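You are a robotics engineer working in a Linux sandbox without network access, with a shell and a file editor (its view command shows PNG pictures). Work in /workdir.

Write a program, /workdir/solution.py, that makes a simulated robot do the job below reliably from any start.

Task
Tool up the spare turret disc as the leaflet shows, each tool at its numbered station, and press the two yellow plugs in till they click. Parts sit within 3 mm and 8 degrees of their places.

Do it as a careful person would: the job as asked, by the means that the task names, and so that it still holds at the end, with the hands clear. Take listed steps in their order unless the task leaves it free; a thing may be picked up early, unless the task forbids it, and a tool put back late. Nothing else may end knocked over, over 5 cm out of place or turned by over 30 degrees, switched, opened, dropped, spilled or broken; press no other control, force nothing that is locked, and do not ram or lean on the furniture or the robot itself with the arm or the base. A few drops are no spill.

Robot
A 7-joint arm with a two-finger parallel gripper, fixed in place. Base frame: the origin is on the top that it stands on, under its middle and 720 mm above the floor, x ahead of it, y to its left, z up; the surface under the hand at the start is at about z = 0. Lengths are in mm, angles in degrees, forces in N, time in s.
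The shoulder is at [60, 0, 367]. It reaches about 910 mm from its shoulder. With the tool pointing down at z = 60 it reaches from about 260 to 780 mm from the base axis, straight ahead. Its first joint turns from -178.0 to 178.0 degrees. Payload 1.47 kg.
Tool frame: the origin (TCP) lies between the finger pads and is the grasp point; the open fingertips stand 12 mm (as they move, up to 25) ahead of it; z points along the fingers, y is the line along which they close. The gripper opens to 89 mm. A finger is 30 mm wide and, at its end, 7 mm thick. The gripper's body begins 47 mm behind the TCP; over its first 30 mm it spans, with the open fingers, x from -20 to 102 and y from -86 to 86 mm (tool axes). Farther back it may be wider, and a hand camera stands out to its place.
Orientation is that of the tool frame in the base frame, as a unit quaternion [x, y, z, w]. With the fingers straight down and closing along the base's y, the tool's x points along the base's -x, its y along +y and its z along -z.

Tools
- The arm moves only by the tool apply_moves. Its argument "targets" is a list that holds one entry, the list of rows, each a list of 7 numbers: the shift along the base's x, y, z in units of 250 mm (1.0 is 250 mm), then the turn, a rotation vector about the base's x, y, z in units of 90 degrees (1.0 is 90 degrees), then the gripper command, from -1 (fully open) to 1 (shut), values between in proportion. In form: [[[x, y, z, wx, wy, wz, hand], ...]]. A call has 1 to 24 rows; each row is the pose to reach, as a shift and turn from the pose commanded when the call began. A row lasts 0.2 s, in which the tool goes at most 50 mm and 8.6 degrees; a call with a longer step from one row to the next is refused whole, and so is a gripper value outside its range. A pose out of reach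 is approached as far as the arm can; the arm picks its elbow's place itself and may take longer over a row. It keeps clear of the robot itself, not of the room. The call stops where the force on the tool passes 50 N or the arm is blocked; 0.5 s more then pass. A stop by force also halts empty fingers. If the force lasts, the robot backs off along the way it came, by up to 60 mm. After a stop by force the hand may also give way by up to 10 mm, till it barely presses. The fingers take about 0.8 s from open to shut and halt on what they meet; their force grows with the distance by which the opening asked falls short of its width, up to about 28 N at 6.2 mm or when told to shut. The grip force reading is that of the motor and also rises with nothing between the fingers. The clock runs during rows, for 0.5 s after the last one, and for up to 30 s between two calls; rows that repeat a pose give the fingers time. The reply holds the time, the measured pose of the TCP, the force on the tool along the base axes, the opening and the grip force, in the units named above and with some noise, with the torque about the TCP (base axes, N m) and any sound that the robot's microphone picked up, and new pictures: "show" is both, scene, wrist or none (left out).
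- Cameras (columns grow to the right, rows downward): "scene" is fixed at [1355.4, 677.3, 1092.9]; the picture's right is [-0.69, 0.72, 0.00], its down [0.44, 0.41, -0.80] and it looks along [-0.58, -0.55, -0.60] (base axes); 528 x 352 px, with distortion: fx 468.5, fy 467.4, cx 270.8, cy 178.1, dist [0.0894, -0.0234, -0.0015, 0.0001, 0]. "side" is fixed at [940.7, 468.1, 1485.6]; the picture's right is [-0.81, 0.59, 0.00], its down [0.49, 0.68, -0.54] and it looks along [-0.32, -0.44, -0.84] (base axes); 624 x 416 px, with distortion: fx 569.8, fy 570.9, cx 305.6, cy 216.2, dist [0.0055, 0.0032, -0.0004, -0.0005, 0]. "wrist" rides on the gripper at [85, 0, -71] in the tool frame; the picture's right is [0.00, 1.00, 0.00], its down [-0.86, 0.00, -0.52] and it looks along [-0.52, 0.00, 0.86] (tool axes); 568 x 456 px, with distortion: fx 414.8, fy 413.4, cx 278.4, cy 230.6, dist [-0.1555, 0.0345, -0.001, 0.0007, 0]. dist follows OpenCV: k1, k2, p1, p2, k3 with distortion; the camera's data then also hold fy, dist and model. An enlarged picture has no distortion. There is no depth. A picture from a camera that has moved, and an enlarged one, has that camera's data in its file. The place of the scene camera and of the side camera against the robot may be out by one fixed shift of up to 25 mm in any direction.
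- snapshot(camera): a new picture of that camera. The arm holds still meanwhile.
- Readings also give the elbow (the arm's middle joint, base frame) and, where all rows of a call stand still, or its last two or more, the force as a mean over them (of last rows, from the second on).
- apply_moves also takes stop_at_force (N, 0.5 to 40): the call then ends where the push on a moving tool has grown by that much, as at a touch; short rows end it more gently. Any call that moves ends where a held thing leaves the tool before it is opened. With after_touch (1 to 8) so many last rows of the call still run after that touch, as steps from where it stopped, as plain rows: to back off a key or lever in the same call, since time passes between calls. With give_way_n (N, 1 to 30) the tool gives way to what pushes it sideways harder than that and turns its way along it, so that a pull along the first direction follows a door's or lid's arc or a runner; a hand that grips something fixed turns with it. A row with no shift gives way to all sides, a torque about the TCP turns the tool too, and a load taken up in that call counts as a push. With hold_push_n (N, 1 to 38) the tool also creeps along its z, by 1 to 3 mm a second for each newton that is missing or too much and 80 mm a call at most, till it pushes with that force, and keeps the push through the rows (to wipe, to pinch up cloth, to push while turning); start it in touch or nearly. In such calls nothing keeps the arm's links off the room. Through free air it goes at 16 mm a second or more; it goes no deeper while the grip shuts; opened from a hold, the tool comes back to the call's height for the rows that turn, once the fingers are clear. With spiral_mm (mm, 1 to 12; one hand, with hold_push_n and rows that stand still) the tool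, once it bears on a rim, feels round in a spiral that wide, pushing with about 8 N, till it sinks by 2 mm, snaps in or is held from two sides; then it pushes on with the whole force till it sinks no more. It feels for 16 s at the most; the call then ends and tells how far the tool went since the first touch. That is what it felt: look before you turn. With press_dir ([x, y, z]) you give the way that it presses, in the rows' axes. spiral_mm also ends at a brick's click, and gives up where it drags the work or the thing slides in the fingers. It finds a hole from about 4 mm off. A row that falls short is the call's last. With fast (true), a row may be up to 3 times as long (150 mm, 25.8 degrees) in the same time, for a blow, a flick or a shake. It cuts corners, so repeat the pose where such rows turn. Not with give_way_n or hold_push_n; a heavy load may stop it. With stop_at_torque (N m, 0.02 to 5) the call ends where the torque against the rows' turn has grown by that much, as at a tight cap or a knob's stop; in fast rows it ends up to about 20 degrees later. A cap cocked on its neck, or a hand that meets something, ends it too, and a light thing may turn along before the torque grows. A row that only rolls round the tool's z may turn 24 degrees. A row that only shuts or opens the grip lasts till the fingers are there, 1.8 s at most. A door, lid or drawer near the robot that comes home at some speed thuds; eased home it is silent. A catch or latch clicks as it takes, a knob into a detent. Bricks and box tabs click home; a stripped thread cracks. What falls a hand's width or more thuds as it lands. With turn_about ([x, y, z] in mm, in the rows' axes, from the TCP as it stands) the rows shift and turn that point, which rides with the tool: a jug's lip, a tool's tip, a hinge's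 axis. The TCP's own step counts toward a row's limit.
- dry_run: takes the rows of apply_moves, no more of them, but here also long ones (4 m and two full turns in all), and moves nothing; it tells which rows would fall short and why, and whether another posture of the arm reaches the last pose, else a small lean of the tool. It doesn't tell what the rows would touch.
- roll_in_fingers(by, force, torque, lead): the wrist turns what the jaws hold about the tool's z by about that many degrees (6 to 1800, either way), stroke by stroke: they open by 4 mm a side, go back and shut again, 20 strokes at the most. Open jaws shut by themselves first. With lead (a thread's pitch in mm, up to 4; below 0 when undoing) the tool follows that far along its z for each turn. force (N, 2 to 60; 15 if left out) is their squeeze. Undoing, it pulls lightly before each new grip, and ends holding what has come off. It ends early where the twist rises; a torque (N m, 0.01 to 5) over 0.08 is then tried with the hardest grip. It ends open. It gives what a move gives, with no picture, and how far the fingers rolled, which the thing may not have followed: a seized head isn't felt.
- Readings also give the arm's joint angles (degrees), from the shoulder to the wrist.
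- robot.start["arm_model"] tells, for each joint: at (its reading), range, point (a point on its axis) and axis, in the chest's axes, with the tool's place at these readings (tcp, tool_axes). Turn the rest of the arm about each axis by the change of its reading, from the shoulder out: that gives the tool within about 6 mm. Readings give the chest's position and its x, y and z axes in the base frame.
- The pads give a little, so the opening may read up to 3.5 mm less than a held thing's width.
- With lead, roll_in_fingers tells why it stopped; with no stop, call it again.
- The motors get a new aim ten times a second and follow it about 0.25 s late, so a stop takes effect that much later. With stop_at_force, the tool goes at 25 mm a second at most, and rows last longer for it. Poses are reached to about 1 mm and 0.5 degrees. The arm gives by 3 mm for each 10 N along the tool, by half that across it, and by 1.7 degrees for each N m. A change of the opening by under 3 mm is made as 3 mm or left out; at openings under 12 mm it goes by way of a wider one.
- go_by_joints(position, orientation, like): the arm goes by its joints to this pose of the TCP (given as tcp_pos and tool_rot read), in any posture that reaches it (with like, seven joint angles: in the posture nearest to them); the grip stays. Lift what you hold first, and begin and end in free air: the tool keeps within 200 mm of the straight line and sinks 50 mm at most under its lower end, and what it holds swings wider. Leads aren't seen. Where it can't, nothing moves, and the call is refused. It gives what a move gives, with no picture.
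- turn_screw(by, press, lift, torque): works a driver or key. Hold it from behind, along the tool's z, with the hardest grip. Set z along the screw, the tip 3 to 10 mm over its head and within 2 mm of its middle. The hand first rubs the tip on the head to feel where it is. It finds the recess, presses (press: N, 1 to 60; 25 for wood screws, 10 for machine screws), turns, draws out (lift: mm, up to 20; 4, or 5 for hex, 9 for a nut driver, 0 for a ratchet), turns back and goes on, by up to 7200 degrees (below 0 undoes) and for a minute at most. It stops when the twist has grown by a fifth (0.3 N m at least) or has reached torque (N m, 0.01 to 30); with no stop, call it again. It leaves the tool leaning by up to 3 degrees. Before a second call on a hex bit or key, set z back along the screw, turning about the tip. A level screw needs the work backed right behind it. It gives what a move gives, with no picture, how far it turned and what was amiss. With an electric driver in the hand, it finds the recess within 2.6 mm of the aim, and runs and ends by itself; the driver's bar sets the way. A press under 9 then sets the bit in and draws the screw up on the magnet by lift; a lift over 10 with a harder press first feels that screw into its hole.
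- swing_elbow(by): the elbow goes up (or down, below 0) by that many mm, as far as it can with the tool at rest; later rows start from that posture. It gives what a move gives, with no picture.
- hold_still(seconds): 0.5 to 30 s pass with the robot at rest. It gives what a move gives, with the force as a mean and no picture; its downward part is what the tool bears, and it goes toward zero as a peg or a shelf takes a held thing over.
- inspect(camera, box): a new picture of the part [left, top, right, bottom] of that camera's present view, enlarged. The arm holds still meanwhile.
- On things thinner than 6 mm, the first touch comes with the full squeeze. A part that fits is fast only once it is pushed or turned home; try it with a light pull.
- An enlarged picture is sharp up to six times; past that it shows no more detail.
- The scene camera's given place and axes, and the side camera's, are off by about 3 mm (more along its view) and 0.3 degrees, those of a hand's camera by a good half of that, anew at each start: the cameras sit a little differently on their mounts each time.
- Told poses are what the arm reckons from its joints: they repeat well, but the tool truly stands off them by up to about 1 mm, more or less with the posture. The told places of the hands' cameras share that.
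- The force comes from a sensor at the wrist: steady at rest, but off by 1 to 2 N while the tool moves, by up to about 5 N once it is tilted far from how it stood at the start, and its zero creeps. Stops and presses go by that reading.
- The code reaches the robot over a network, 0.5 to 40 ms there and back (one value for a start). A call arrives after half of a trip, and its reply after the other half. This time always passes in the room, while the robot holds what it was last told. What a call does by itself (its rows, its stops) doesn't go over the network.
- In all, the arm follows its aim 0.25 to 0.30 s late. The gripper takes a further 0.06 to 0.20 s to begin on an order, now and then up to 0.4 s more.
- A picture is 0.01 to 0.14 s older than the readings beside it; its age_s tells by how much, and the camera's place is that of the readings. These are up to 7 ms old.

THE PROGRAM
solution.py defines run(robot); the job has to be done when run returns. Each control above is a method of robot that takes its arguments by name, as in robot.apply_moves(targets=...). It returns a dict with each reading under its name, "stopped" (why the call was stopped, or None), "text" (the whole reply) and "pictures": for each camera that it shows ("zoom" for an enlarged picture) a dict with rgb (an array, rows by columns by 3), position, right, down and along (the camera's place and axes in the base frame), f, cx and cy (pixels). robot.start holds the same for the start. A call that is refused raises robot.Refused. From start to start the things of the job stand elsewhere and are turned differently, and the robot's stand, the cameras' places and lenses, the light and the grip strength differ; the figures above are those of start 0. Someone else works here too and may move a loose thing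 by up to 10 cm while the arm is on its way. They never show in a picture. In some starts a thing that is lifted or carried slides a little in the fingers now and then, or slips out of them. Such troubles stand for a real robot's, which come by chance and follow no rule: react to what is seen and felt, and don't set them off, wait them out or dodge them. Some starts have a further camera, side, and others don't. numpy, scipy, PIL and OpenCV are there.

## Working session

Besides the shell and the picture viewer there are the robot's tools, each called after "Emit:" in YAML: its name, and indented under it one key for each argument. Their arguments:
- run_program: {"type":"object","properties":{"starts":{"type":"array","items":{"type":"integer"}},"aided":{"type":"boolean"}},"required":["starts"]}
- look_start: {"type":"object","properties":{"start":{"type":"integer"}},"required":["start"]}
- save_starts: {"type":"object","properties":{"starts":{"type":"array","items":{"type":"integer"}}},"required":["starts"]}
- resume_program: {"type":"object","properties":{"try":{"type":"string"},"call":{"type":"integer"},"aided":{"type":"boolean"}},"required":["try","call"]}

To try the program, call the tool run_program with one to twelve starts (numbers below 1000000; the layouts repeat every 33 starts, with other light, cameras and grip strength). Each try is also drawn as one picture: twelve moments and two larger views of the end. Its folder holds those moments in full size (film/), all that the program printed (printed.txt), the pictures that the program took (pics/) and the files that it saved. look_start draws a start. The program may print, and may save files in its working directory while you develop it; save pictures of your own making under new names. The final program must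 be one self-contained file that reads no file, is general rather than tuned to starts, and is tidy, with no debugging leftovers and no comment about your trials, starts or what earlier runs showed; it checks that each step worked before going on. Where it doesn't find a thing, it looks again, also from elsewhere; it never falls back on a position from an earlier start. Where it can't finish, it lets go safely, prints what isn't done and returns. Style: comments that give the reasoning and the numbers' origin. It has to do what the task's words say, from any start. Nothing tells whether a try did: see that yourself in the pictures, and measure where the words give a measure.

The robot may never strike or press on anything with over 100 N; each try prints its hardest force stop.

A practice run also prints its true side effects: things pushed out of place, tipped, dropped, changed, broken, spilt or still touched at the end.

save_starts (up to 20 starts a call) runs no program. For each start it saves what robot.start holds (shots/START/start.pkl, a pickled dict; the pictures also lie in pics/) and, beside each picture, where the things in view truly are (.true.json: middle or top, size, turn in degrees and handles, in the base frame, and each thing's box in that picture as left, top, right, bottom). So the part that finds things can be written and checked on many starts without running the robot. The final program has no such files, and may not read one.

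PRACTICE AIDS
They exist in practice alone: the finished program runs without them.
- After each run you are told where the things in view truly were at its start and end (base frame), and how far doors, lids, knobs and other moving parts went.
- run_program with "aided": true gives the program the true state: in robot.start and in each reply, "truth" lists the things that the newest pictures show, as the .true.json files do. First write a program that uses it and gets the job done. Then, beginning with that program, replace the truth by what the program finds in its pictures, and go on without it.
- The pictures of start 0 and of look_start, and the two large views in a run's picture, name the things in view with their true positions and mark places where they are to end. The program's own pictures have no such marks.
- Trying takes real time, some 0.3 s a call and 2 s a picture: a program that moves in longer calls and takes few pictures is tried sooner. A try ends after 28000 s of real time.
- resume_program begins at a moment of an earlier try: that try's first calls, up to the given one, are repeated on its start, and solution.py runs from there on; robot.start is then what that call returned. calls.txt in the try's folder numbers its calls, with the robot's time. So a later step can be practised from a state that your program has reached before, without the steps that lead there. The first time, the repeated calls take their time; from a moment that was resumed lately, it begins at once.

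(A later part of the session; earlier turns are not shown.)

```bash
cd /workdir; wc -l src/*; cat build.sh
```

```text
   330 src/10_geom.py
   178 src/20_models.py
   321 src/30_vision.py
   209 src/35_scene.py
   178 src/40_arm.py
   205 src/50_plan.py
   461 src/60_job.py
    79 src/90_dev.py
    21 src/collect1.py
    47 src/explore_lib.py
  2029 total
#!/bin/bash
# build.sh dev | final
cd /workdir
if [ "$1" = final ]; then cat src/[0-8][05]_*.py | grep -v '#dev$' > solution.py
else cat src/[0-9][05]_*.py > solution.py; fi
python3 -c "compile(open('solution.py').read(),'solution.py','exec')" && wc -l solution.py
```

```bash
cd /workdir; cat src/60_job.py
```

```text
# ------------------------------------------------------------------- the job

@dataclass(frozen=True)
class Seat:
    """A part's place: the height of its foot when home, and that of the mouth of the hole that it goes in."""
    kind: Kind
    station: int
    foot: float
    mouth: float
    socket: "Seat" = None  # the seat of the part that has that hole; None for the disc itself

    @property
    def depth(self):
        return self.mouth - self.foot

    def __str__(self):
        return f"{self.kind.name} at station {self.station}"


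def leaflet_steps():
    """The seats in the leaflet's order; the tool list tells which tool goes where."""
    tools = {5: COUNTERSINK, 1: SPOT_DRILL, 7: TAP, 3: TWIST_DRILL}  # the short ones first
    plugs = [Seat(PLUG, k, 36, DISC_TOP) for k in (4, 8)]
    squares = [Seat(SQUARE, k, 20, DISC_TOP) for k in (2, 6)]
    rounds = [Seat(ROUND, k, 20, DISC_TOP) for k in tools]
    sleeves = [Seat(SLEEVE, holder.station, 58, 84, holder) for holder in rounds]
    return plugs + squares + rounds + sleeves + [Seat(tools[s.station], s.station, 56, 96, s) for s in sleeves]


SEATS = leaflet_steps()


class Job:
    def __init__(self, robot):
        self.arm, self.scene = Arm(robot), Scene()
        self.random = np.random.default_rng(0)
        self.surveys = 0
        self.setbacks = []  # where parts were when an attempt on them failed
        self.pressed = set()  # the seats whose plugs have clicked

    def space(self, but=None):
        return Space(self.arm.kinematics, self.scene.bodies(but))

    def go(self, tool, joints=None):
        self.arm.travel(tool, self.arm.kinematics.solve(tool[None], joints)[0][0], self.space())

    # Looking

    def survey(self):
        """Pictures of the whole bench from two arcs high above it, from other places each time."""
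        shift = wrap(self.surveys * 137.5) / 12
        self.surveys += 1
        self.arm.opening = OPEN
        inner = [(way, 400, 600, 15) for way in (-135, -90, -45, 0, 45)]
        outer = [(way, 600, 560, 28) for way in range(50, -131, -30)]
        pictures = []
        for way, radius, height, pitch in inner[1:] + outer + inner[:1]:
            R = hand_rot(way + shift, pitch)
            eye = self.arm.kinematics.shoulder * [1, 1, 0] + turn(Z, way + shift) @ (radius, 0, height)
            self.go(pose(eye - R @ CAMERA_MOUNT[:3, 3], R))
            pictures.append(self.arm.look())
        return pictures

    def study_disc(self, height):
        """Pictures of the disc from three sides."""
        self.arm.opening = OPEN
        above, pictures = self.scene.disc.pose[:3, 3] + height * Z, []
        for side in (-120, 0, 120):
            self.go(pose(above, hand_rot(heading(above - self.arm.kinematics.shoulder) + side)))
            pictures.append(self.arm.look())
        return pictures

    def get_bearings(self):
        """Finds the fixtures, the disc's numbers, the camera's true seat and the parts."""
        scene, pictures = self.scene, []
        self.arm.rise(100)
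        for _ in range(3):
            pictures += self.survey()
            if scene.find_fixtures(pictures):
                break
        if not scene.disc:
            raise Trouble("the turret disc was not found")
        close = self.study_disc(250)
        disc = seat_camera(pictures[::2] + close, scene.disc, lambda: scene.windows(close, scene.disc))
        note("disc z", disc.pose[2, 3]) #dev
        scene.disc, lead = read_numbers(Body(DISC, raised(disc.pose, -disc.pose[2, 3])), close)
        note("disc", scene.disc.pose[:3, 3], heading(scene.disc.pose[:3, 0]), lead, self.arm.camera.seat[:3, 3]) #dev
        if lead < 0.1:  # a clear reading leads by about 0.3
            scene.disc, _ = read_numbers(scene.disc, self.study_disc(200))
        scene.refit_fixtures(pictures + close)
        scene.find_parts(pictures + close, scene.cells(4))
        keep(self, "survey", pictures + close, scene.disc.middle) #dev
        report(self, "survey") #dev

    def look_closely(self, about):
        self.arm.opening = OPEN
        pictures = []
        for tool, joints in self.space().viewpoints(about, self.arm.joints, self.random):
            self.go(tool, joints)
            pictures.append(self.arm.look())
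        keep(self, "close", pictures, about) #dev
        if pictures:
            self.scene.revise(pictures, about, 110)
        self.claim_seats()
        report(self, "close", about, 60) #dev

    def search(self):
        """Forgets the loose parts and looks for them afresh."""
        pictures = self.survey()
        self.scene.loose = []
        keep(self, "search", pictures, self.scene.disc.middle) #dev
        self.scene.find_parts(pictures, self.scene.cells(4))
        report(self, "search") #dev

    def setbacks_at(self, part):
        return sum(norm((spot - part.middle)[:2]) < 40 for spot in self.setbacks)

    def find(self, kind):
        """The handiest loose part of a kind, just seen from close by; None if there is none."""
        def awkwardness(part):
            crowd = sum(norm(other.middle - part.middle) < 80 for other in self.scene.loose)
            return 3 * self.setbacks_at(part) + (part.pose[2, 2] < 0.9) + crowd + 10 * max(0.5 - part.agreement, 0)

        def candidates():
            return [body for body in self.scene.loose if body.shape is kind]

        for _ in range(6):
            if not candidates():
                break
            about = min(candidates(), key=awkwardness).middle
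            self.look_closely(about)
            for part in candidates():
                if norm(part.middle - about) < 40:
                    return part
        return None

    # Keeping track of the seats

    def home(self, seat):
        """The seat's part as it is to be: square holders with the tip outward."""
        T = self.scene.disc.pose @ pose(on_disc(seat.station), turn(Z, 45 * (seat.station - 1)))
        if seat.socket:
            T[:2, 3] = self.scene.seated[seat.socket].pose[:2, 3]
        T[2, 3] = seat.foot
        return Body(seat.kind, T)

    def is_due(self, seat):
        return seat not in self.scene.seated and (not seat.socket or seat.socket in self.scene.seated)

    def claim_seats(self):
        """Counts as seated the loose parts that are seen to be home, within the task's 3 mm and 8 degrees."""
        for seat in SEATS:
            if self.is_due(seat) and (seat.kind is not PLUG or seat in self.pressed):
                home = self.home(seat)
                for part in [body for body in self.scene.loose if body.shape is seat.kind]:
                    axes = [2] if seat.kind.turned else [0, 2]
                    if norm(part.middle - home.middle) < 2.8 and angle_between(part.pose.T[axes, :3], home.pose.T[axes, :3]).max() < 6:
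                        self.scene.loose.remove(part)
                        self.scene.seated[seat] = home
                        note("claimed", seat) #dev
                        break

    def doubt(self, seat):
        """Takes a seat's part and those in it for loose, till a close look has shown where they are."""
        about = self.scene.seated[seat].middle
        for other in SEATS[SEATS.index(seat):]:
            if other.station == seat.station and other in self.scene.seated:
                self.scene.loose.append(self.scene.seated.pop(other))
        self.look_closely(about)

    def check_seats(self):
        """Looks at the whole disc once more, for a part may have been disturbed since it was seated."""
        pictures = self.study_disc(290)
        keep(self, "final", pictures, self.scene.disc.middle) #dev
        for seat in SEATS:
            part = self.scene.seated.get(seat)
            if part:
                agreement, _ = agreement_of(part, self.scene.windows(pictures, part))
                note("final", seat, agreement, truth_near(part.pose)) #dev
                if agreement < 0.15:
                    self.doubt(seat)

    # Planning

    def seat_site(self, seat, space):
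        return Site(space, self.home(seat), seat.depth - 12)  # a part is let go only when 12 mm of it are in the hole

    def whim(self, part):
        return lambda count: 0.3 * self.setbacks_at(part) * self.random.random(count)

    def table_sites(self, kind, space):
        """For each of a few free spots: the sites of a part standing there, or lying there in several ways."""
        for spot in space.free_spots(self.scene.table, self.scene.disc.middle):
            poses = [pose(spot, turn(Z, yaw) @ rest) @ pose(-kind.middle) for rest in kind.rests
                     for yaw in range(0, 360, 360 if kind.turned and rest[2, 2] > 0.99 else 45) if rest[2, 2] > 0.99 or abs(rest[2, 2]) < 0.6]
            yield [Site(space, Body(kind, raised(T, -place(T, kind.corners)[:, 2].min()))) for T in poses]

    def plan(self, part, seat=None):
        """A transfer of the part to its seat or, failing that, to a spot where it can be taken better; and which it is.

        Without a seat, the part is only to be put out of the way.
        """
        space, whim = self.space(but=part), self.whim(part)
        start, end = Site(space, part), seat and self.seat_site(seat, space)
        best = direct = best_transfer(start, end, whim) if seat else Transfer(np.inf)
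        least = direct.cost
        note("direct", direct.cost) #dev
        for sites in self.table_sites(part.shape, space):
            if least < (7 if best is direct else 10):
                break
            for between in sites:
                first = best_transfer(start, between, whim, min(least - 2, 9))
                cost = first.cost + (min(best_transfer(between, end, whim).cost, 12) if seat and first.hold else 2)
                if cost < least:
                    best, least = first, cost
            note("by way of the table", best.cost, least) #dev
        return best, best is direct

    # Handling

    def pick(self, part, transfer):
        arm, reach, name = self.arm, transfer.start, part.shape.name
        grasp = inverse(reach.part.pose) @ reach.tool
        note("grasp", transfer.hold.width, grasp[:3, 3], "lean", angle_between(reach.tool[:3, 2], -Z), angle_between(transfer.end.tool[:3, 2], -Z), "gap", reach.gap, transfer.end.gap, "short", transfer.end.short, reach.joints, transfer.end.joints) #dev
        arm.opening = reach.gap
        self.go(raised(reach.tool, 80), reach.joints)
        # A last look, for the part may have been moved meanwhile.
        picture = arm.look()
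        keep(self, "hover", [picture], part.middle) #dev
        windows, seen = self.scene.windows([picture], part), reach.part
        if windows:
            seen, matched, _ = fit_edges(seen, windows, (1.5, 1.5, 0, 0, 0, 2), (6, 4, 3, 2))
            agreement, area = agreement_of(seen, windows)
            note("hover", seen.middle - part.middle, matched, agreement, area, truth_near(pose(part.middle))) #dev
            if area > 100 and agreement < 0.4 * part.agreement:
                raise Trouble(f"the {name} is no longer where it was")
        tool = seen.pose @ grasp
        arm.follow(np.array([raised(tool, 65), tool]), stop_at_force=7)
        if not arm.is_at(tool):
            raise Trouble(f"the hand met something on its way down to the {name}")
        off = place(inverse(arm.tool), tool[:3, 3]) * [1, 0, 1]
        arm.set_gap(0)
        note("gap", arm.gap, off) #dev
        if not -4 < arm.gap - transfer.hold.width < 2:  # the pads give a little
            arm.set_gap(reach.gap)
            raise Trouble(f"the fingers did not get hold of the {name}")
        self.scene.loose.remove(part)
        arm.held = Body(part.shape, pose(off) @ inverse(grasp))
        arm.rise(35)

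    def see_held(self, picture):
        """Finds how the part really sits in the fingers.

        One picture hardly shows a shift along its line of sight.  So the fit is free only in what the
        part's weight can do to it: a slide downward, and a swing between the pads.
        """
        arm, tool = self.arm, picture.hand.pose
        kind, expected = arm.held.shape, tool @ arm.held.pose
        windows = self.scene.windows([picture], Body(kind, expected))
        middle, axis = place(expected, kind.middle), tool[:3, 1]
        pinch = place(tool, (finger_tip(arm.gap) - 12) * Z)
        slide = np.concatenate([unit(axis * axis[2] - Z), np.zeros(3)])
        swung = np.concatenate([np.radians(np.cross(axis, middle - pinch)), axis])
        slack = np.column_stack([np.kron(np.eye(2), tool[:3, :3])[:, :4] * (0.8, 0.4, 0.8, 0.3), 1.5 * slide, 2 * swung])
        fits = []
        for down, angle in grid((0, 4, 8, 13), (0, -6, 6, -13, 13, -22, 22)):
            guess = Body(kind, nudged(expected, middle, down * slide + angle * swung))
            part, matched, _ = fit_edges(guess, windows, slack, (7, 5, 3, 2))
            # Only a clearly better match shows that it has moved.
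            fits.append((matched + agreement_of(part, windows)[0] / 2 - 0.1 * bool(fits) - (down + abs(angle)) / 200, part))
            if len(fits) == 1: first = (matched, agreement_of(part, windows)) #dev
            if len(fits) == 1 and matched > 0.8:
                break
        _, part = max(fits, key=lambda fit: fit[0])
        note("held", first, "choice", np.argmax([f[0] for f in fits]), max(f[0] for f in fits) - fits[0][0], "moved", part.middle - middle, rotation_vector((part.pose @ inverse(expected))[:3, :3]) @ axis, "ERR", truth_error(part)) #dev
        arm.held = Body(kind, inverse(tool) @ part.pose)
        return part

    def see_hole(self, seat, picture, part):
        """The middle of the seat's hole, as this picture shows it."""
        scene, mouth = self.scene, self.home(seat).pose[:3, 3]
        socket = scene.seated[seat.socket] if seat.socket else scene.disc
        windows = windows_on([picture], [*scene.bodies(but=socket), part], socket.middle, socket.shape.radius + 20)
        if windows:
            fitted, matched, _ = fit_edges(socket, windows, (0.8, 0.8, 0, 0, 0, 0.2), (5, 4, 3, 2))
            note("hole", place(fitted.pose @ inverse(socket.pose), mouth) - mouth, matched, agreement_of(fitted, windows)) #dev
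            mouth = place(fitted.pose @ inverse(socket.pose), mouth)
        return mouth[:2]

    def insert(self, seat, transfer):
        """Puts the held part into its hole and tells whether it was felt to go right home."""
        arm, reach = self.arm, transfer.end
        goal = reach.part.pose.copy()

        def left():
            return (arm.tool @ arm.held.pose)[2, 3] - seat.foot

        self.go(raised(goal, seat.depth + 25) @ inverse(arm.held.pose), reach.joints)
        for _ in range(4):
            for above in (10, 5):
                picture = arm.look()
                keep(self, "held", [picture], goal[:3, 3]) #dev
                goal[:2, 3] = self.see_hole(seat, picture, self.see_held(picture))
                arm.follow(raised(goal, seat.depth + above) @ inverse(arm.held.pose))
            # The part may sit otherwise than planned, and the hand have to stop elsewhere.
            site, tool = self.seat_site(seat, self.space()), goal @ inverse(arm.held.pose)
            short = site.shortfall(tool[None], transfer.hold, 5, 1, False)[0]
            note("aim", (arm.tool @ arm.held.pose - goal)[:2, 3], "short", short) #dev
            if short > site.may_drop + 4:
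                raise Trouble(f"the {seat.kind.name} has turned too far in the fingers")
            arm.sink(left() - (short if short > 1 else -3), 8)
            note("left", left(), truth_near(goal)) #dev
            if left() > seat.depth + 3:
                # It has met the rim sooner than it should: it hangs that much lower than it seemed to.
                arm.held = Body(seat.kind, inverse(arm.tool) @ raised(arm.tool @ arm.held.pose, seat.depth - left()))
            elif left() > seat.depth - 4:
                arm.stay(8, hold_push_n=10, spiral_mm=4, press_dir=[0, 0, -1])
                note("left after spiral", left()) #dev
            if left() < seat.depth - 4:
                break
            arm.rise(20)
        else:
            raise Trouble(f"the {seat.kind.name} did not find its hole")
        if seat.kind is PLUG and short <= 1:
            # Push fits take up to 24 N, at which the arm gives by 7 mm.
            clicks = arm.clicks
            arm.sink(left() + 14, 30)
            note("left after push", left(), arm.clicks) #dev
            if arm.clicks > clicks or left() < 0.5:
                self.pressed.add(seat)
        elif left() > short + 2:
            arm.stay(8, hold_push_n=12, spiral_mm=2, press_dir=[0, 0, -1])
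            note("left after push", left()) #dev
        return seat in self.pressed if seat.kind is PLUG else abs(left()) < 2.5 and short <= 1

    def seat_part(self, seat, transfer):
        self.pressed.discard(seat)
        felt_home = self.insert(seat, transfer)
        self.let_go(transfer.end.gap)
        part = self.scene.seated[seat] = self.home(seat)
        picture = self.arm.look()
        keep(self, "after", [picture], part.middle) #dev
        agreement, area = agreement_of(part, self.scene.windows([picture], part))
        note("after", felt_home, agreement, area, truth_near(part.pose)) #dev
        if not felt_home or agreement < 0.25:
            self.doubt(seat)

    def let_go(self, gap):
        self.arm.held = None
        self.arm.set_gap(gap)
        self.arm.follow(raised(self.arm.tool, 75), pace=0.5)

    def set_down(self, reach):
        arm = self.arm
        self.go(raised(reach.part.pose, 40) @ inverse(arm.held.pose), reach.joints)
        picture = arm.look()
        keep(self, "held", [picture], reach.part.middle) #dev
        self.see_held(picture)
        arm.follow(raised(reach.part.pose, 12) @ inverse(arm.held.pose))
        arm.sink(18, 4)
        self.scene.loose.append(Body(arm.held.shape, arm.tool @ arm.held.pose))
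        self.let_go(reach.gap)

    def put_aside(self):
        """Sets the held part down on a free spot as it hangs, turned with the arm's first joint."""
        arm = self.arm
        spot = next(self.space().free_spots(self.scene.table, self.scene.disc.middle))
        shoulder, T = arm.kinematics.shoulder, arm.tool @ arm.held.pose
        T = pose(spot, turn(Z, heading(spot - shoulder) - heading(T[:3, 3] - shoulder)) @ T[:3, :3]) @ pose(-arm.held.shape.middle)
        part = Body(arm.held.shape, raised(T, -place(T, arm.held.shape.corners)[:, 2].min()))
        self.set_down(Reach(part, None, None, min(arm.gap + 18, OPEN), 0))

    def clear_round(self, place, but):
        """Moves the loose part that is nearest to a place out of the way, and tells whether there was one."""
        near = [b for b in self.scene.loose if b is not but and norm((b.middle - place)[:2]) < 90]
        for other in sorted(near, key=lambda b: norm(b.middle - place)):
            transfer, _ = self.plan(other)
            if transfer.hold:
                self.pick(other, transfer)
                self.set_down(transfer.end)
                return True
        return False

    # The whole

    def attempt(self, seat, part):
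        """One grasp toward getting this part into this seat."""
        home = self.home(seat)
        others = Relief([body for body in self.scene.loose if body is not part], 2)
        if others.room(place(home.pose, seat.kind.shell)) < 0:
            self.look_closely(home.middle)
            self.clear_round(home.middle, None)
            return
        transfer, direct = self.plan(part, seat)
        if not transfer.hold:
            if not self.clear_round(part.middle, part):
                raise Trouble(f"the hand can't get at the {seat.kind.name}")
            return
        self.pick(part, transfer)
        if direct:
            self.seat_part(seat, transfer)
        else:
            self.set_down(transfer.end)

    def recover(self, trouble):
        """Gets the hand free and empty, and looks for a part that has fallen."""
        for _ in range(3):
            try:
                self.arm.rise(50)
                if self.arm.held:
                    self.put_aside()
                if trouble.fell_at is not None:
                    self.look_closely(trouble.fell_at * [1, 1, 0] + 30 * Z)
                return
            except Trouble as further:
                note("FURTHER TROUBLE", further) #dev
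                trouble = further if further.fell_at is not None else trouble

    def fill(self, seat):
        searches = 0
        for _ in range(8):
            if not self.is_due(seat):
                return
            note("====", seat) #dev
            part = None
            try:
                part = self.find(seat.kind)
                if part:
                    self.attempt(seat, part)
                elif searches < 2 and self.is_due(seat):
                    searches += 1
                    self.search()
                else:
                    return
            except Trouble as trouble:
                print(f"{seat}: {trouble}")
                note("TROUBLE", trouble) #dev
                self.setbacks += [part.middle] if part else []
                self.recover(trouble)

    def work(self):
        self.get_bearings()
        for _ in range(2):
            for seat in SEATS:
                self.fill(seat)
            self.check_seats()
            if len(self.scene.seated) == len(SEATS):
                break


def run(robot):
    job = Job(robot)
    try:
        job.work()
    except Trouble as trouble:
        print(f"Stopped: {trouble}")
        job.recover(trouble)
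    missing = [str(seat) for seat in SEATS if seat not in job.scene.seated]
    print("Not done: " + ", ".join(missing) if missing else "The disc is tooled up.")
```

```bash
cd /workdir; cat src/40_arm.py src/50_plan.py
```

```text
# ------------------------------------------------------------------- the arm

OPEN = 89.0


def hand_rot(yaw, pitch=0.0):
    """Fingers down with the camera's side toward `yaw`; `pitch` swings the fingers toward that side."""
    return turn(Z, yaw) @ turn(Y, -pitch) @ np.diag([1.0, -1.0, -1.0])


class Kinematics:
    """Forward and inverse kinematics of the told arm model, for many postures at once."""

    def __init__(self, start):
        model = start["arm_model"]
        chest = pose(start["chest position"], np.transpose(start["chest axes"]))
        self.zero = np.array(model["at"])
        self.points = place(chest, model["point"])
        self.axes = unit(np.array(model["axis"]) @ chest[:3, :3].T)
        self.tool = chest @ pose(model["tcp"], Rotation.from_matrix(np.transpose(model["tool_axes"])).as_matrix())
        self.shoulder = self.points[0]
        # Well inside the joints' ranges; the elbow stays bent (it is straight at 23 degrees), the
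        # upper arm leans back only a little, and the hand stays off the forearm.
        self.low = np.array([-170, -55, -90, 40, -140, -65, -163])
        self.high = np.array([170, 100, 90, 173, 140, 135, 163])

    def links(self, joints):
        """How each link has moved from the model's posture: one pose for each posture and joint."""
        turns = np.radians(joints - self.zero)[..., None] * self.axes
        T = np.zeros((*joints.shape, 4, 4))
        T[..., :3, :3] = Rotation.from_rotvec(turns.reshape(-1, 3)).as_matrix().reshape(*joints.shape, 3, 3)
        T[..., :3, 3] = self.points - (T[..., :3, :3] @ self.points[..., None])[..., 0]
        T[..., 3, 3] = 1
        for k in range(1, 7):
            T[:, k] = T[:, k - 1] @ T[:, k]
        return T

    def forward(self, joints):
        return self.links(joints)[:, -1] @ self.tool

    def forearm(self, joints):
        """Points along the middle of the arm, from the elbow over the wrist to the flange."""
        links = self.links(joints)
        elbow, wrist, flange = (place(links[:, k], self.points[k]) for k in (3, 5, 6))
        return np.concatenate([np.linspace(elbow, wrist, 8, axis=1), np.linspace(wrist, flange, 3, axis=1)], axis=1)

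    def plain_posture(self, tools):
        """A first guess: the arm in one upright plane, elbow up, the last joint making the turn."""
        out = heading(tools[:, :3, 3] - 200 * tools[:, :3, 2] - self.shoulder)
        untilted = Rotation.from_matrix(tools[:, :3, :3] @ hand_rot(0)).as_quat()
        yaw = 2 * np.degrees(np.arctan2(untilted[:, 2], untilted[:, 3]))
        joints = np.tile([0.0, 15, 0, 110, 0, 50, 0], (len(tools), 1))
        joints[:, 0], joints[:, 6] = out, wrap(out - yaw)
        return joints

    def solve(self, tools, guess=None):
        """Postures for a stack of tool poses, and which of them are true and within the limits."""
        joints = self.plain_posture(tools) if guess is None else np.broadcast_to(guess, (len(tools), 7)).copy()
        lever = 250.0  # mm that weigh as much as a radian
        for step in range(24):
            links = self.links(joints)
            now = links[:, -1] @ self.tool
            miss = np.hstack([(tools - now)[:, :3, 3] / lever,
                              np.radians(rotation_vector(tools[:, :3, :3] @ np.swapaxes(now[:, :3, :3], 1, 2)))])
            axes = (links[..., :3, :3] @ self.axes[..., None])[..., 0]
            points = (links[..., :3, :3] @ self.points[..., None])[..., 0] + links[..., :3, 3]
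            J = np.concatenate([np.cross(axes, now[:, None, :3, 3] - points) / lever, axes], axis=2)
            # The spare freedom goes to keeping the two twisting joints near their middles.
            ease = -np.radians(joints) * [0, 0, 0.5, 0, 0.25, 0, 0] * (step < 16)
            rest = miss - (ease[:, None] @ J)[:, 0]
            damping = np.eye(6) * (0.02 if step < 8 else 0.001)
            change = ease + (J @ np.linalg.solve(np.swapaxes(J, 1, 2) @ J + damping, rest[..., None]))[..., 0]
            joints += np.degrees(change) / np.maximum(1, abs(change).max(1, keepdims=True) / 0.5)
            joints[:, 3] = np.maximum(joints[:, 3], 30)
        return joints, (norm(miss) < 0.004) & ((joints > self.low) & (joints < self.high)).all(1)


class Trouble(Exception):
    """A step did not work out; the job goes on from what is then seen."""

    def __init__(self, what, fell_at=None):
        super().__init__(what)
        self.fell_at = fell_at


class Arm:
    """The robot's controls in terms of poses, with its newest readings."""

    def __init__(self, robot):
        self.robot, self.kinematics = robot, Kinematics(robot.start)
        self.camera = Camera(robot.start["pictures"]["wrist"])
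        self.opening = OPEN  # the gap last asked for
        self.held = None  # the part between the fingers, as a body in the tool frame
        self.clicks = 0
        self._note(robot.start)

    def _note(self, reply):
        self.tool = pose(reply["tcp_pos"], Rotation.from_quat(reply["tool_rot"]).as_matrix())
        self.joints, self.gap = np.array(reply["joint angles"]), reply["finger_gap"]
        self.stopped = reply["stopped"]
        self.clicks += bool(re.search("heard:.*(snap|click)", reply["text"]))

    def _rows(self, shifts, turns, **options):
        rows = np.column_stack([shifts / 250, turns / 90, np.full(len(shifts), 1 - 2 * self.opening / OPEN)])
        self._note(self.robot.apply_moves(targets=[rows.tolist()], **options))
        if self.held and (self.gap < 8 or "left the tool" in str(self.stopped)):
            lost, self.held = self.held, None
            raise Trouble(f"the {lost.shape.name} slipped out of the fingers", place(self.tool, lost.middle))

    def follow(self, poses, pace=0.86, **options):
        """Goes through these poses on straight lines, in rows of that share of the longest allowed."""
        way = np.concatenate([self.tool[None], poses.reshape(-1, 4, 4)])
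        rots = Rotation.from_matrix(way[:, :3, :3])
        turns = np.degrees((rots[1:] * rots[:-1].inv()).magnitude())
        steps = np.maximum(norm(np.diff(way[:, :3, 3], axis=0)) / 50, turns / 8.6) / pace
        gone = np.concatenate([[0], np.cumsum(steps + 1e-6)])
        stops = np.linspace(0, gone[-1], int(gone[-1]) + 2)[1:]
        stops = np.append(stops, [gone[-1]] * (not options))  # a row more lets the arm catch up
        rows = pose(np.column_stack([np.interp(stops, gone, c) for c in way[:, :3, 3].T]), Slerp(gone, rots)(stops).as_matrix())
        for some in in_lots(rows, 20):
            self._rows((some - self.tool)[:, :3, 3], rotation_vector(some[:, :3, :3] @ self.tool[:3, :3].T), **options)
            if self.stopped:
                break

    def sink(self, by, force):
        """Goes straight down, slowly, but no farther than till it pushes with that force."""
        self.follow(raised(self.tool, -by), stop_at_force=force)

    def rise(self, by):
        self.follow(raised(self.tool, by), pace=0.3)

    def stay(self, rows=1, **options):
        self._rows(np.zeros((rows, 3)), np.zeros((rows, 3)), **options)

    def set_gap(self, gap):
        self.opening = gap
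        self.stay()

    def look(self):
        return Picture(self.camera, self.robot.snapshot(camera="wrist")["pictures"]["wrist"], self.gap)

    def is_at(self, tool):
        return norm((tool - self.tool)[:3, 3]) < 5 and norm(rotation_vector(tool[:3, :3] @ self.tool[:3, :3].T)) < 3

    def _go_by_joints(self, tool, joints):
        """Rows let the elbow drift aside; this move also brings it back."""
        try:
            self._note(self.robot.go_by_joints(position=tool[:3, 3].tolist(), like=joints.tolist(),
                                               orientation=Rotation.from_matrix(tool[:3, :3]).as_quat().tolist()))
        except self.robot.Refused:
            note("refused", joints) #dev
            return False
        return True

    def travel(self, tool, joints, space):
        """Goes to a pose the way that the joints would, lifted as far as it takes to pass over everything.

        The arm cuts corners, so rising, crossing and sinking are calls of their own.
        """
        postures = np.linspace(self.joints, joints, 48)
        way = self.kinematics.forward(postures)
        way[0], way[-1] = self.tool, tool
        cloud = np.vstack([hand_shape(round(gap)).shell for gap in (self.gap, max(self.opening, self.gap))]
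                          + ([place(self.held.pose, self.held.shape.shell)] if self.held else []))
        need = np.maximum(space.lift_to_cross(way, postures, cloud), 0)
        need = cv2.dilate(need, np.ones((5, 1))).ravel()
        way = raised(way, np.minimum(np.maximum.accumulate(need), np.maximum.accumulate(need[::-1])[::-1]))
        if way[0, 2, 3] > self.tool[2, 3] + 3:
            self.follow(way[0])
        drifted = abs(self.joints[2]) > 25 and not self.held and need.max() < 10
        if not (drifted and self._go_by_joints(tool, joints)):
            self.follow(way[1:])
        if not (self.is_at(way[-1]) or self.is_at(tool)):
            raise Trouble(f"the arm did not get there ({self.stopped})")
        if self.tool[2, 3] > tool[2, 3] + 5:
            self.follow(tool)


# ------------------------------------------------------------------ planning

# Choices are ranked by a cost: 1 is about what leaning the hand by 60 degrees is worth.

class Space:
    """The free room over the bench, with these bodies on it."""

    def __init__(self, kinematics, bodies):
        self.kinematics = kinematics
        self.relief = lru_cache(lambda margin: Relief(bodies, margin))

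    def lift_for_arm(self, joints):
        """How much too low the forearm is, taken as 110 mm thick."""
        return 55 - self.relief(55).room(self.kinematics.forearm(joints))

    def lift_to_cross(self, tools, joints, cloud):
        """How much too low these poses are for moving sideways.

        A part on the table that was overlooked would stand 87 mm high at the most.
        """
        points = place(tools, cloud)
        return np.max([25 - self.relief(14).room(points), 95 - points[..., 2].min(1), self.lift_for_arm(joints) + 20], axis=0)

    def postures(self, tools, guess=None):
        """The postures for these poses and their costs, which rise toward the limits and are infinite beyond."""
        joints, reached = self.kinematics.solve(tools, guess)
        spare = np.minimum(joints - self.kinematics.low, self.kinematics.high - joints)
        cost = 0.4 * np.exp(-spare / 15).sum(1) + 0.3 * ((joints[:, [2, 4, 6]] / [60, 90, 160]) ** 2).sum(1)
        return joints, np.where(reached & (self.lift_for_arm(joints) < 0), cost, np.inf)

    def viewpoints(self, about, joints, random):
        """Two poses and postures from which the camera has a close and open view of a place, from two sides."""
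        yaw, pitch, distance = grid(np.arange(0, 360, 20) + 20 * random.random(), range(-15, 61, 15), (235, 290, 370)).T
        cameras = hand_rot(yaw, pitch) @ CAMERA_MOUNT[:3, :3]
        backs = -cameras[:, :, 2]
        tools = pose(about + backs * distance[:, None], cameras) @ inverse(CAMERA_MOUNT)
        postures, cost = self.postures(tools)
        cost[self.lift_to_cross(tools, postures, hand_shape(OPEN).shell[::3]) > 0] = np.inf
        sights = about + ring(15, 0, n=6)[:, None] + backs[:, None, None] * np.arange(50, 235, 12)[:, None]
        cost += 4 * (self.relief(3).room(sights) < 0).mean(1) + distance / 70 + abs(angle_between(backs, Z) - 32) / 25
        for _ in range(2):
            k = np.argmin(cost + abs(postures - joints).max(1) / 100)
            if np.isfinite(cost[k]):
                joints = postures[k]
                yield tools[k], joints
                cost += np.maximum(42 - angle_between(backs, backs[k]), 0) / 8

    def free_spots(self, table, near):
        """A few places on the table, well apart, with room all round and in easy reach."""
        spots = cells_over((-700, -700), (700, 700), 20).reshape(-1, 2)
        spots = np.column_stack([spots, np.zeros(len(spots))])
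        spots = spots[table.shape.distance(place(inverse(table.pose), spots + ring(90, -1, n=8)[:, None])).max(0) < 0]
        crowding = sum((self.relief(14).under(spots[:, None] + ring(r, 0)) > 1).mean(1) * weight
                       for r, weight in ((15, 1000), (40, 1000), (65, 10), (90, 3), (130, 1)))
        cost = crowding + abs(norm((spots - self.kinematics.shoulder)[:, :2]) - 450) / 150 + norm(spots - near) / 500
        for _ in range(3):
            spot = spots[cost.argmin()]
            yield spot
            cost[norm(spots - spot) < 120] += 100


@lru_cache(None)
def grasps_on(kind, hold):
    """Poses of the tool in the part's frame that take it by this hold, and the cost of each.

    A good grasp has its contact spread wide, near the pads' middle and near the part's centre of weight.
    """
    frame = pose(hold.points.mean(0), swing(Y, hold.axis))
    contacts, outside = place(inverse(frame), hold.points), place(inverse(frame), kind.shell)
    proud = outside[abs(outside[:, 1]) > hold.width / 2 + 0.6] * [1, 0, 1]
    proud = proud[np.unique(proud // 2, axis=0, return_index=True)[1]]
    weight = place(inverse(frame), kind.skin[0].mean(0)) * [1, 0, 1]
    across, _, along = abs(contacts).max(0)
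    tips = grid(*(np.arange(-n, n + 1) * step for n, step in ((7, 2 + across / 10), (0, 0), (11, 1.5 + along / 11))))
    poses, costs = [], []
    for yaw, pitch in grid([0] if kind.turned and hold.axis is Y else [0, 180], np.arange(-180, 180, 7.5)):
        R = hand_rot(yaw, pitch)
        on_pad, beside = ((points - tips[:, None]) @ R for points in (contacts, proud))
        # The pads are 30 by 38 mm; their outer 1.5 mm are not counted on.
        touching = (abs(on_pad[..., 0]) < 13.5) & (abs(on_pad[..., 2] + 19) < 17.5)
        good = (touching.sum(1) >= 4) & ~((abs(beside[..., 0]) < 16.5) & (beside[..., 2] < 1.5)).any(1)
        share = touching[good] / touching[good].sum(1, keepdims=True)
        centre = share @ contacts
        spread = 1.5 + (share * norm(contacts - centre[:, None])).sum(1)
        x, _, z = ((centre - tips[good]) @ R).T
        costs.append((4 + 0.08 * norm(centre - weight)) / spread + (x / 20) ** 2 + ((z + 15) / 22) ** 2)
        poses.append(frame @ pose(tips[good] - finger_tip(hold.width) * R[:, 2], R))
    return np.concatenate(poses), np.concatenate(costs)


@dataclass
class Reach:
    """The hand at a part: its pose and posture, its opening when off the part, and how far it stops short."""
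    part: Body
    tool: np.ndarray
    joints: np.ndarray
    gap: float
    short: float


class Site:
    """A part where it is or is to be, and how well the hand can get at it there with each grasp.

    With `may_drop` the hand may let go that much above: the part is in its hole by then and slides home.
    """
    # Play between finger and part, room kept round other things, and the cost of making do with so little.
    FITS = [(9, 7, 0.0), (5, 3, 0.4), (2.5, 1, 1.5)]
    STEEPEST = 68

    def __init__(self, space, part, may_drop=0):
        self.space, self.part, self.may_drop = space, part, may_drop
        self.itself = Relief([part], 1)
        self.known = {}

    def frames(self, hold):
        """The part's pose, and those that a turned part can as well be thought to have."""
        rolls = np.zeros(1)
        if self.part.shape.turned and hold.axis is Y:
            up = self.part.pose[2, :3]
            rolls = np.arange(0, 360, 15) if abs(up[2]) > 0.97 else heading(up) + np.array([0, 180])
        return self.part.pose @ pose(rot=turn(Z, rolls))

    def lean_cost(self, tools):
        """The hand comes straight down, so the fingers have to close along a level line."""
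        lean = angle_between(tools[..., :3, 2], -Z)
        return np.where((lean < self.STEEPEST) & (abs(tools[..., 2, 1]) < 0.25), (lean / 60) ** 2, np.inf)

    def least_costs(self, hold):
        """What each grasp costs here at the very least."""
        frames = self.frames(hold)
        tools = frames[::len(frames) // 4 or 1, None] @ grasps_on(self.part.shape, hold)[0]
        tips = place(tools, grid((-15, 15), [0], [finger_tip(hold.width)]))
        return np.where(tips[..., 2].min(-1) > 1, self.lean_cost(tools), np.inf).min(0)

    def shortfall(self, tools, hold, play, margin, mind_part=True):
        """How much higher each pose would have to be for the hand to be 1.5 mm clear of other things."""
        gap = hold.width + 2 * play
        hand = hand_shape(round(gap))
        short = np.zeros(len(tools))
        for cloud in (hand.corners, hand.shell):
            left = np.flatnonzero(short <= self.may_drop)
            for some in in_lots(left, 50):
                points = place(tools[some], cloud)
                # The tips swing forward as they close.
                ahead = max(finger_tip(hold.width) - finger_tip(gap), 0) * tools[some, None, :3, 2]
                short[some] = np.maximum(1.5 - self.space.relief(margin).room(points + ahead), 0)
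                short[some[mind_part & (self.itself.room(points) < 0)]] = np.inf
        return short

    def rate(self, hold, numbers):
        """The cost here of each of these grasps, and the reach that goes with it."""
        new = [k for k in numbers if (hold, k) not in self.known]
        if new:
            frames = self.frames(hold)
            tools = (frames @ grasps_on(self.part.shape, hold)[0][new, None]).reshape(-1, 4, 4)
            lean = self.lean_cost(tools)
            fit, short, gap = np.full((3, len(tools)), np.inf)
            for play, margin, cost in self.FITS:
                left = np.flatnonzero(np.isfinite(lean) & (fit > cost))
                above = self.shortfall(tools[left], hold, play, margin)
                costs = np.where(above <= self.may_drop, cost + 0.1 * above, np.inf)
                better = costs < fit[left]
                fit[left[better]], short[left[better]], gap[left[better]] = costs[better], above[better], hold.width + 2 * play
            left, joints = np.flatnonzero(np.isfinite(fit)), np.zeros((len(tools), 7))
            if len(left):
                joints[left], cost = self.space.postures(raised(tools[left], short[left]))
                fit[left] += lean[left] + np.maximum(cost, self.space.postures(raised(tools[left], 80), joints[left])[1])
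            for k, j in zip(new, fit.reshape(len(new), -1).argmin(1) + len(frames) * np.arange(len(new))):
                part = Body(self.part.shape, frames[j % len(frames)])
                self.known[hold, k] = fit[j], Reach(part, tools[j], joints[j], gap[j], short[j])
        return [self.known[hold, k] for k in numbers]


@dataclass
class Transfer:
    cost: float
    hold: Hold = None
    start: Reach = None
    end: Reach = None


def best_transfer(start, end, whim, most=9.0):
    """The cheapest way to take a part from one site to another in one grasp.

    Grasps are tried in the order of their least costs, till no better one can come.  `whim` adds
    to the costs, so that a second attempt need not repeat the first.
    """
    best = Transfer(most)
    for hold in start.part.shape.holds:
        own = grasps_on(start.part.shape, hold)[1]
        own = own + whim(len(own))
        least = own + start.least_costs(hold) + end.least_costs(hold) + 0.3
        order = np.argsort(least)[:np.isfinite(least).sum()]
        while len(order) and least[order[0]] < best.cost:
            size = 24 if best.hold else 60
            numbers, order = order[:size], order[size:]
            starts = {k: rated for k, rated in zip(numbers, start.rate(hold, numbers)) if own[k] + rated[0] < best.cost}
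            for (k, (there, taking)), (cost, leaving) in zip(starts.items(), end.rate(hold, list(starts))):
                if own[k] + there + cost < best.cost:
                    best = Transfer(own[k] + there + cost, hold, taking, leaving)
            if best.hold and len(order) and least[order[0]] > best.cost - 1.0:
                break
    return best if best.hold else Transfer(np.inf)
```

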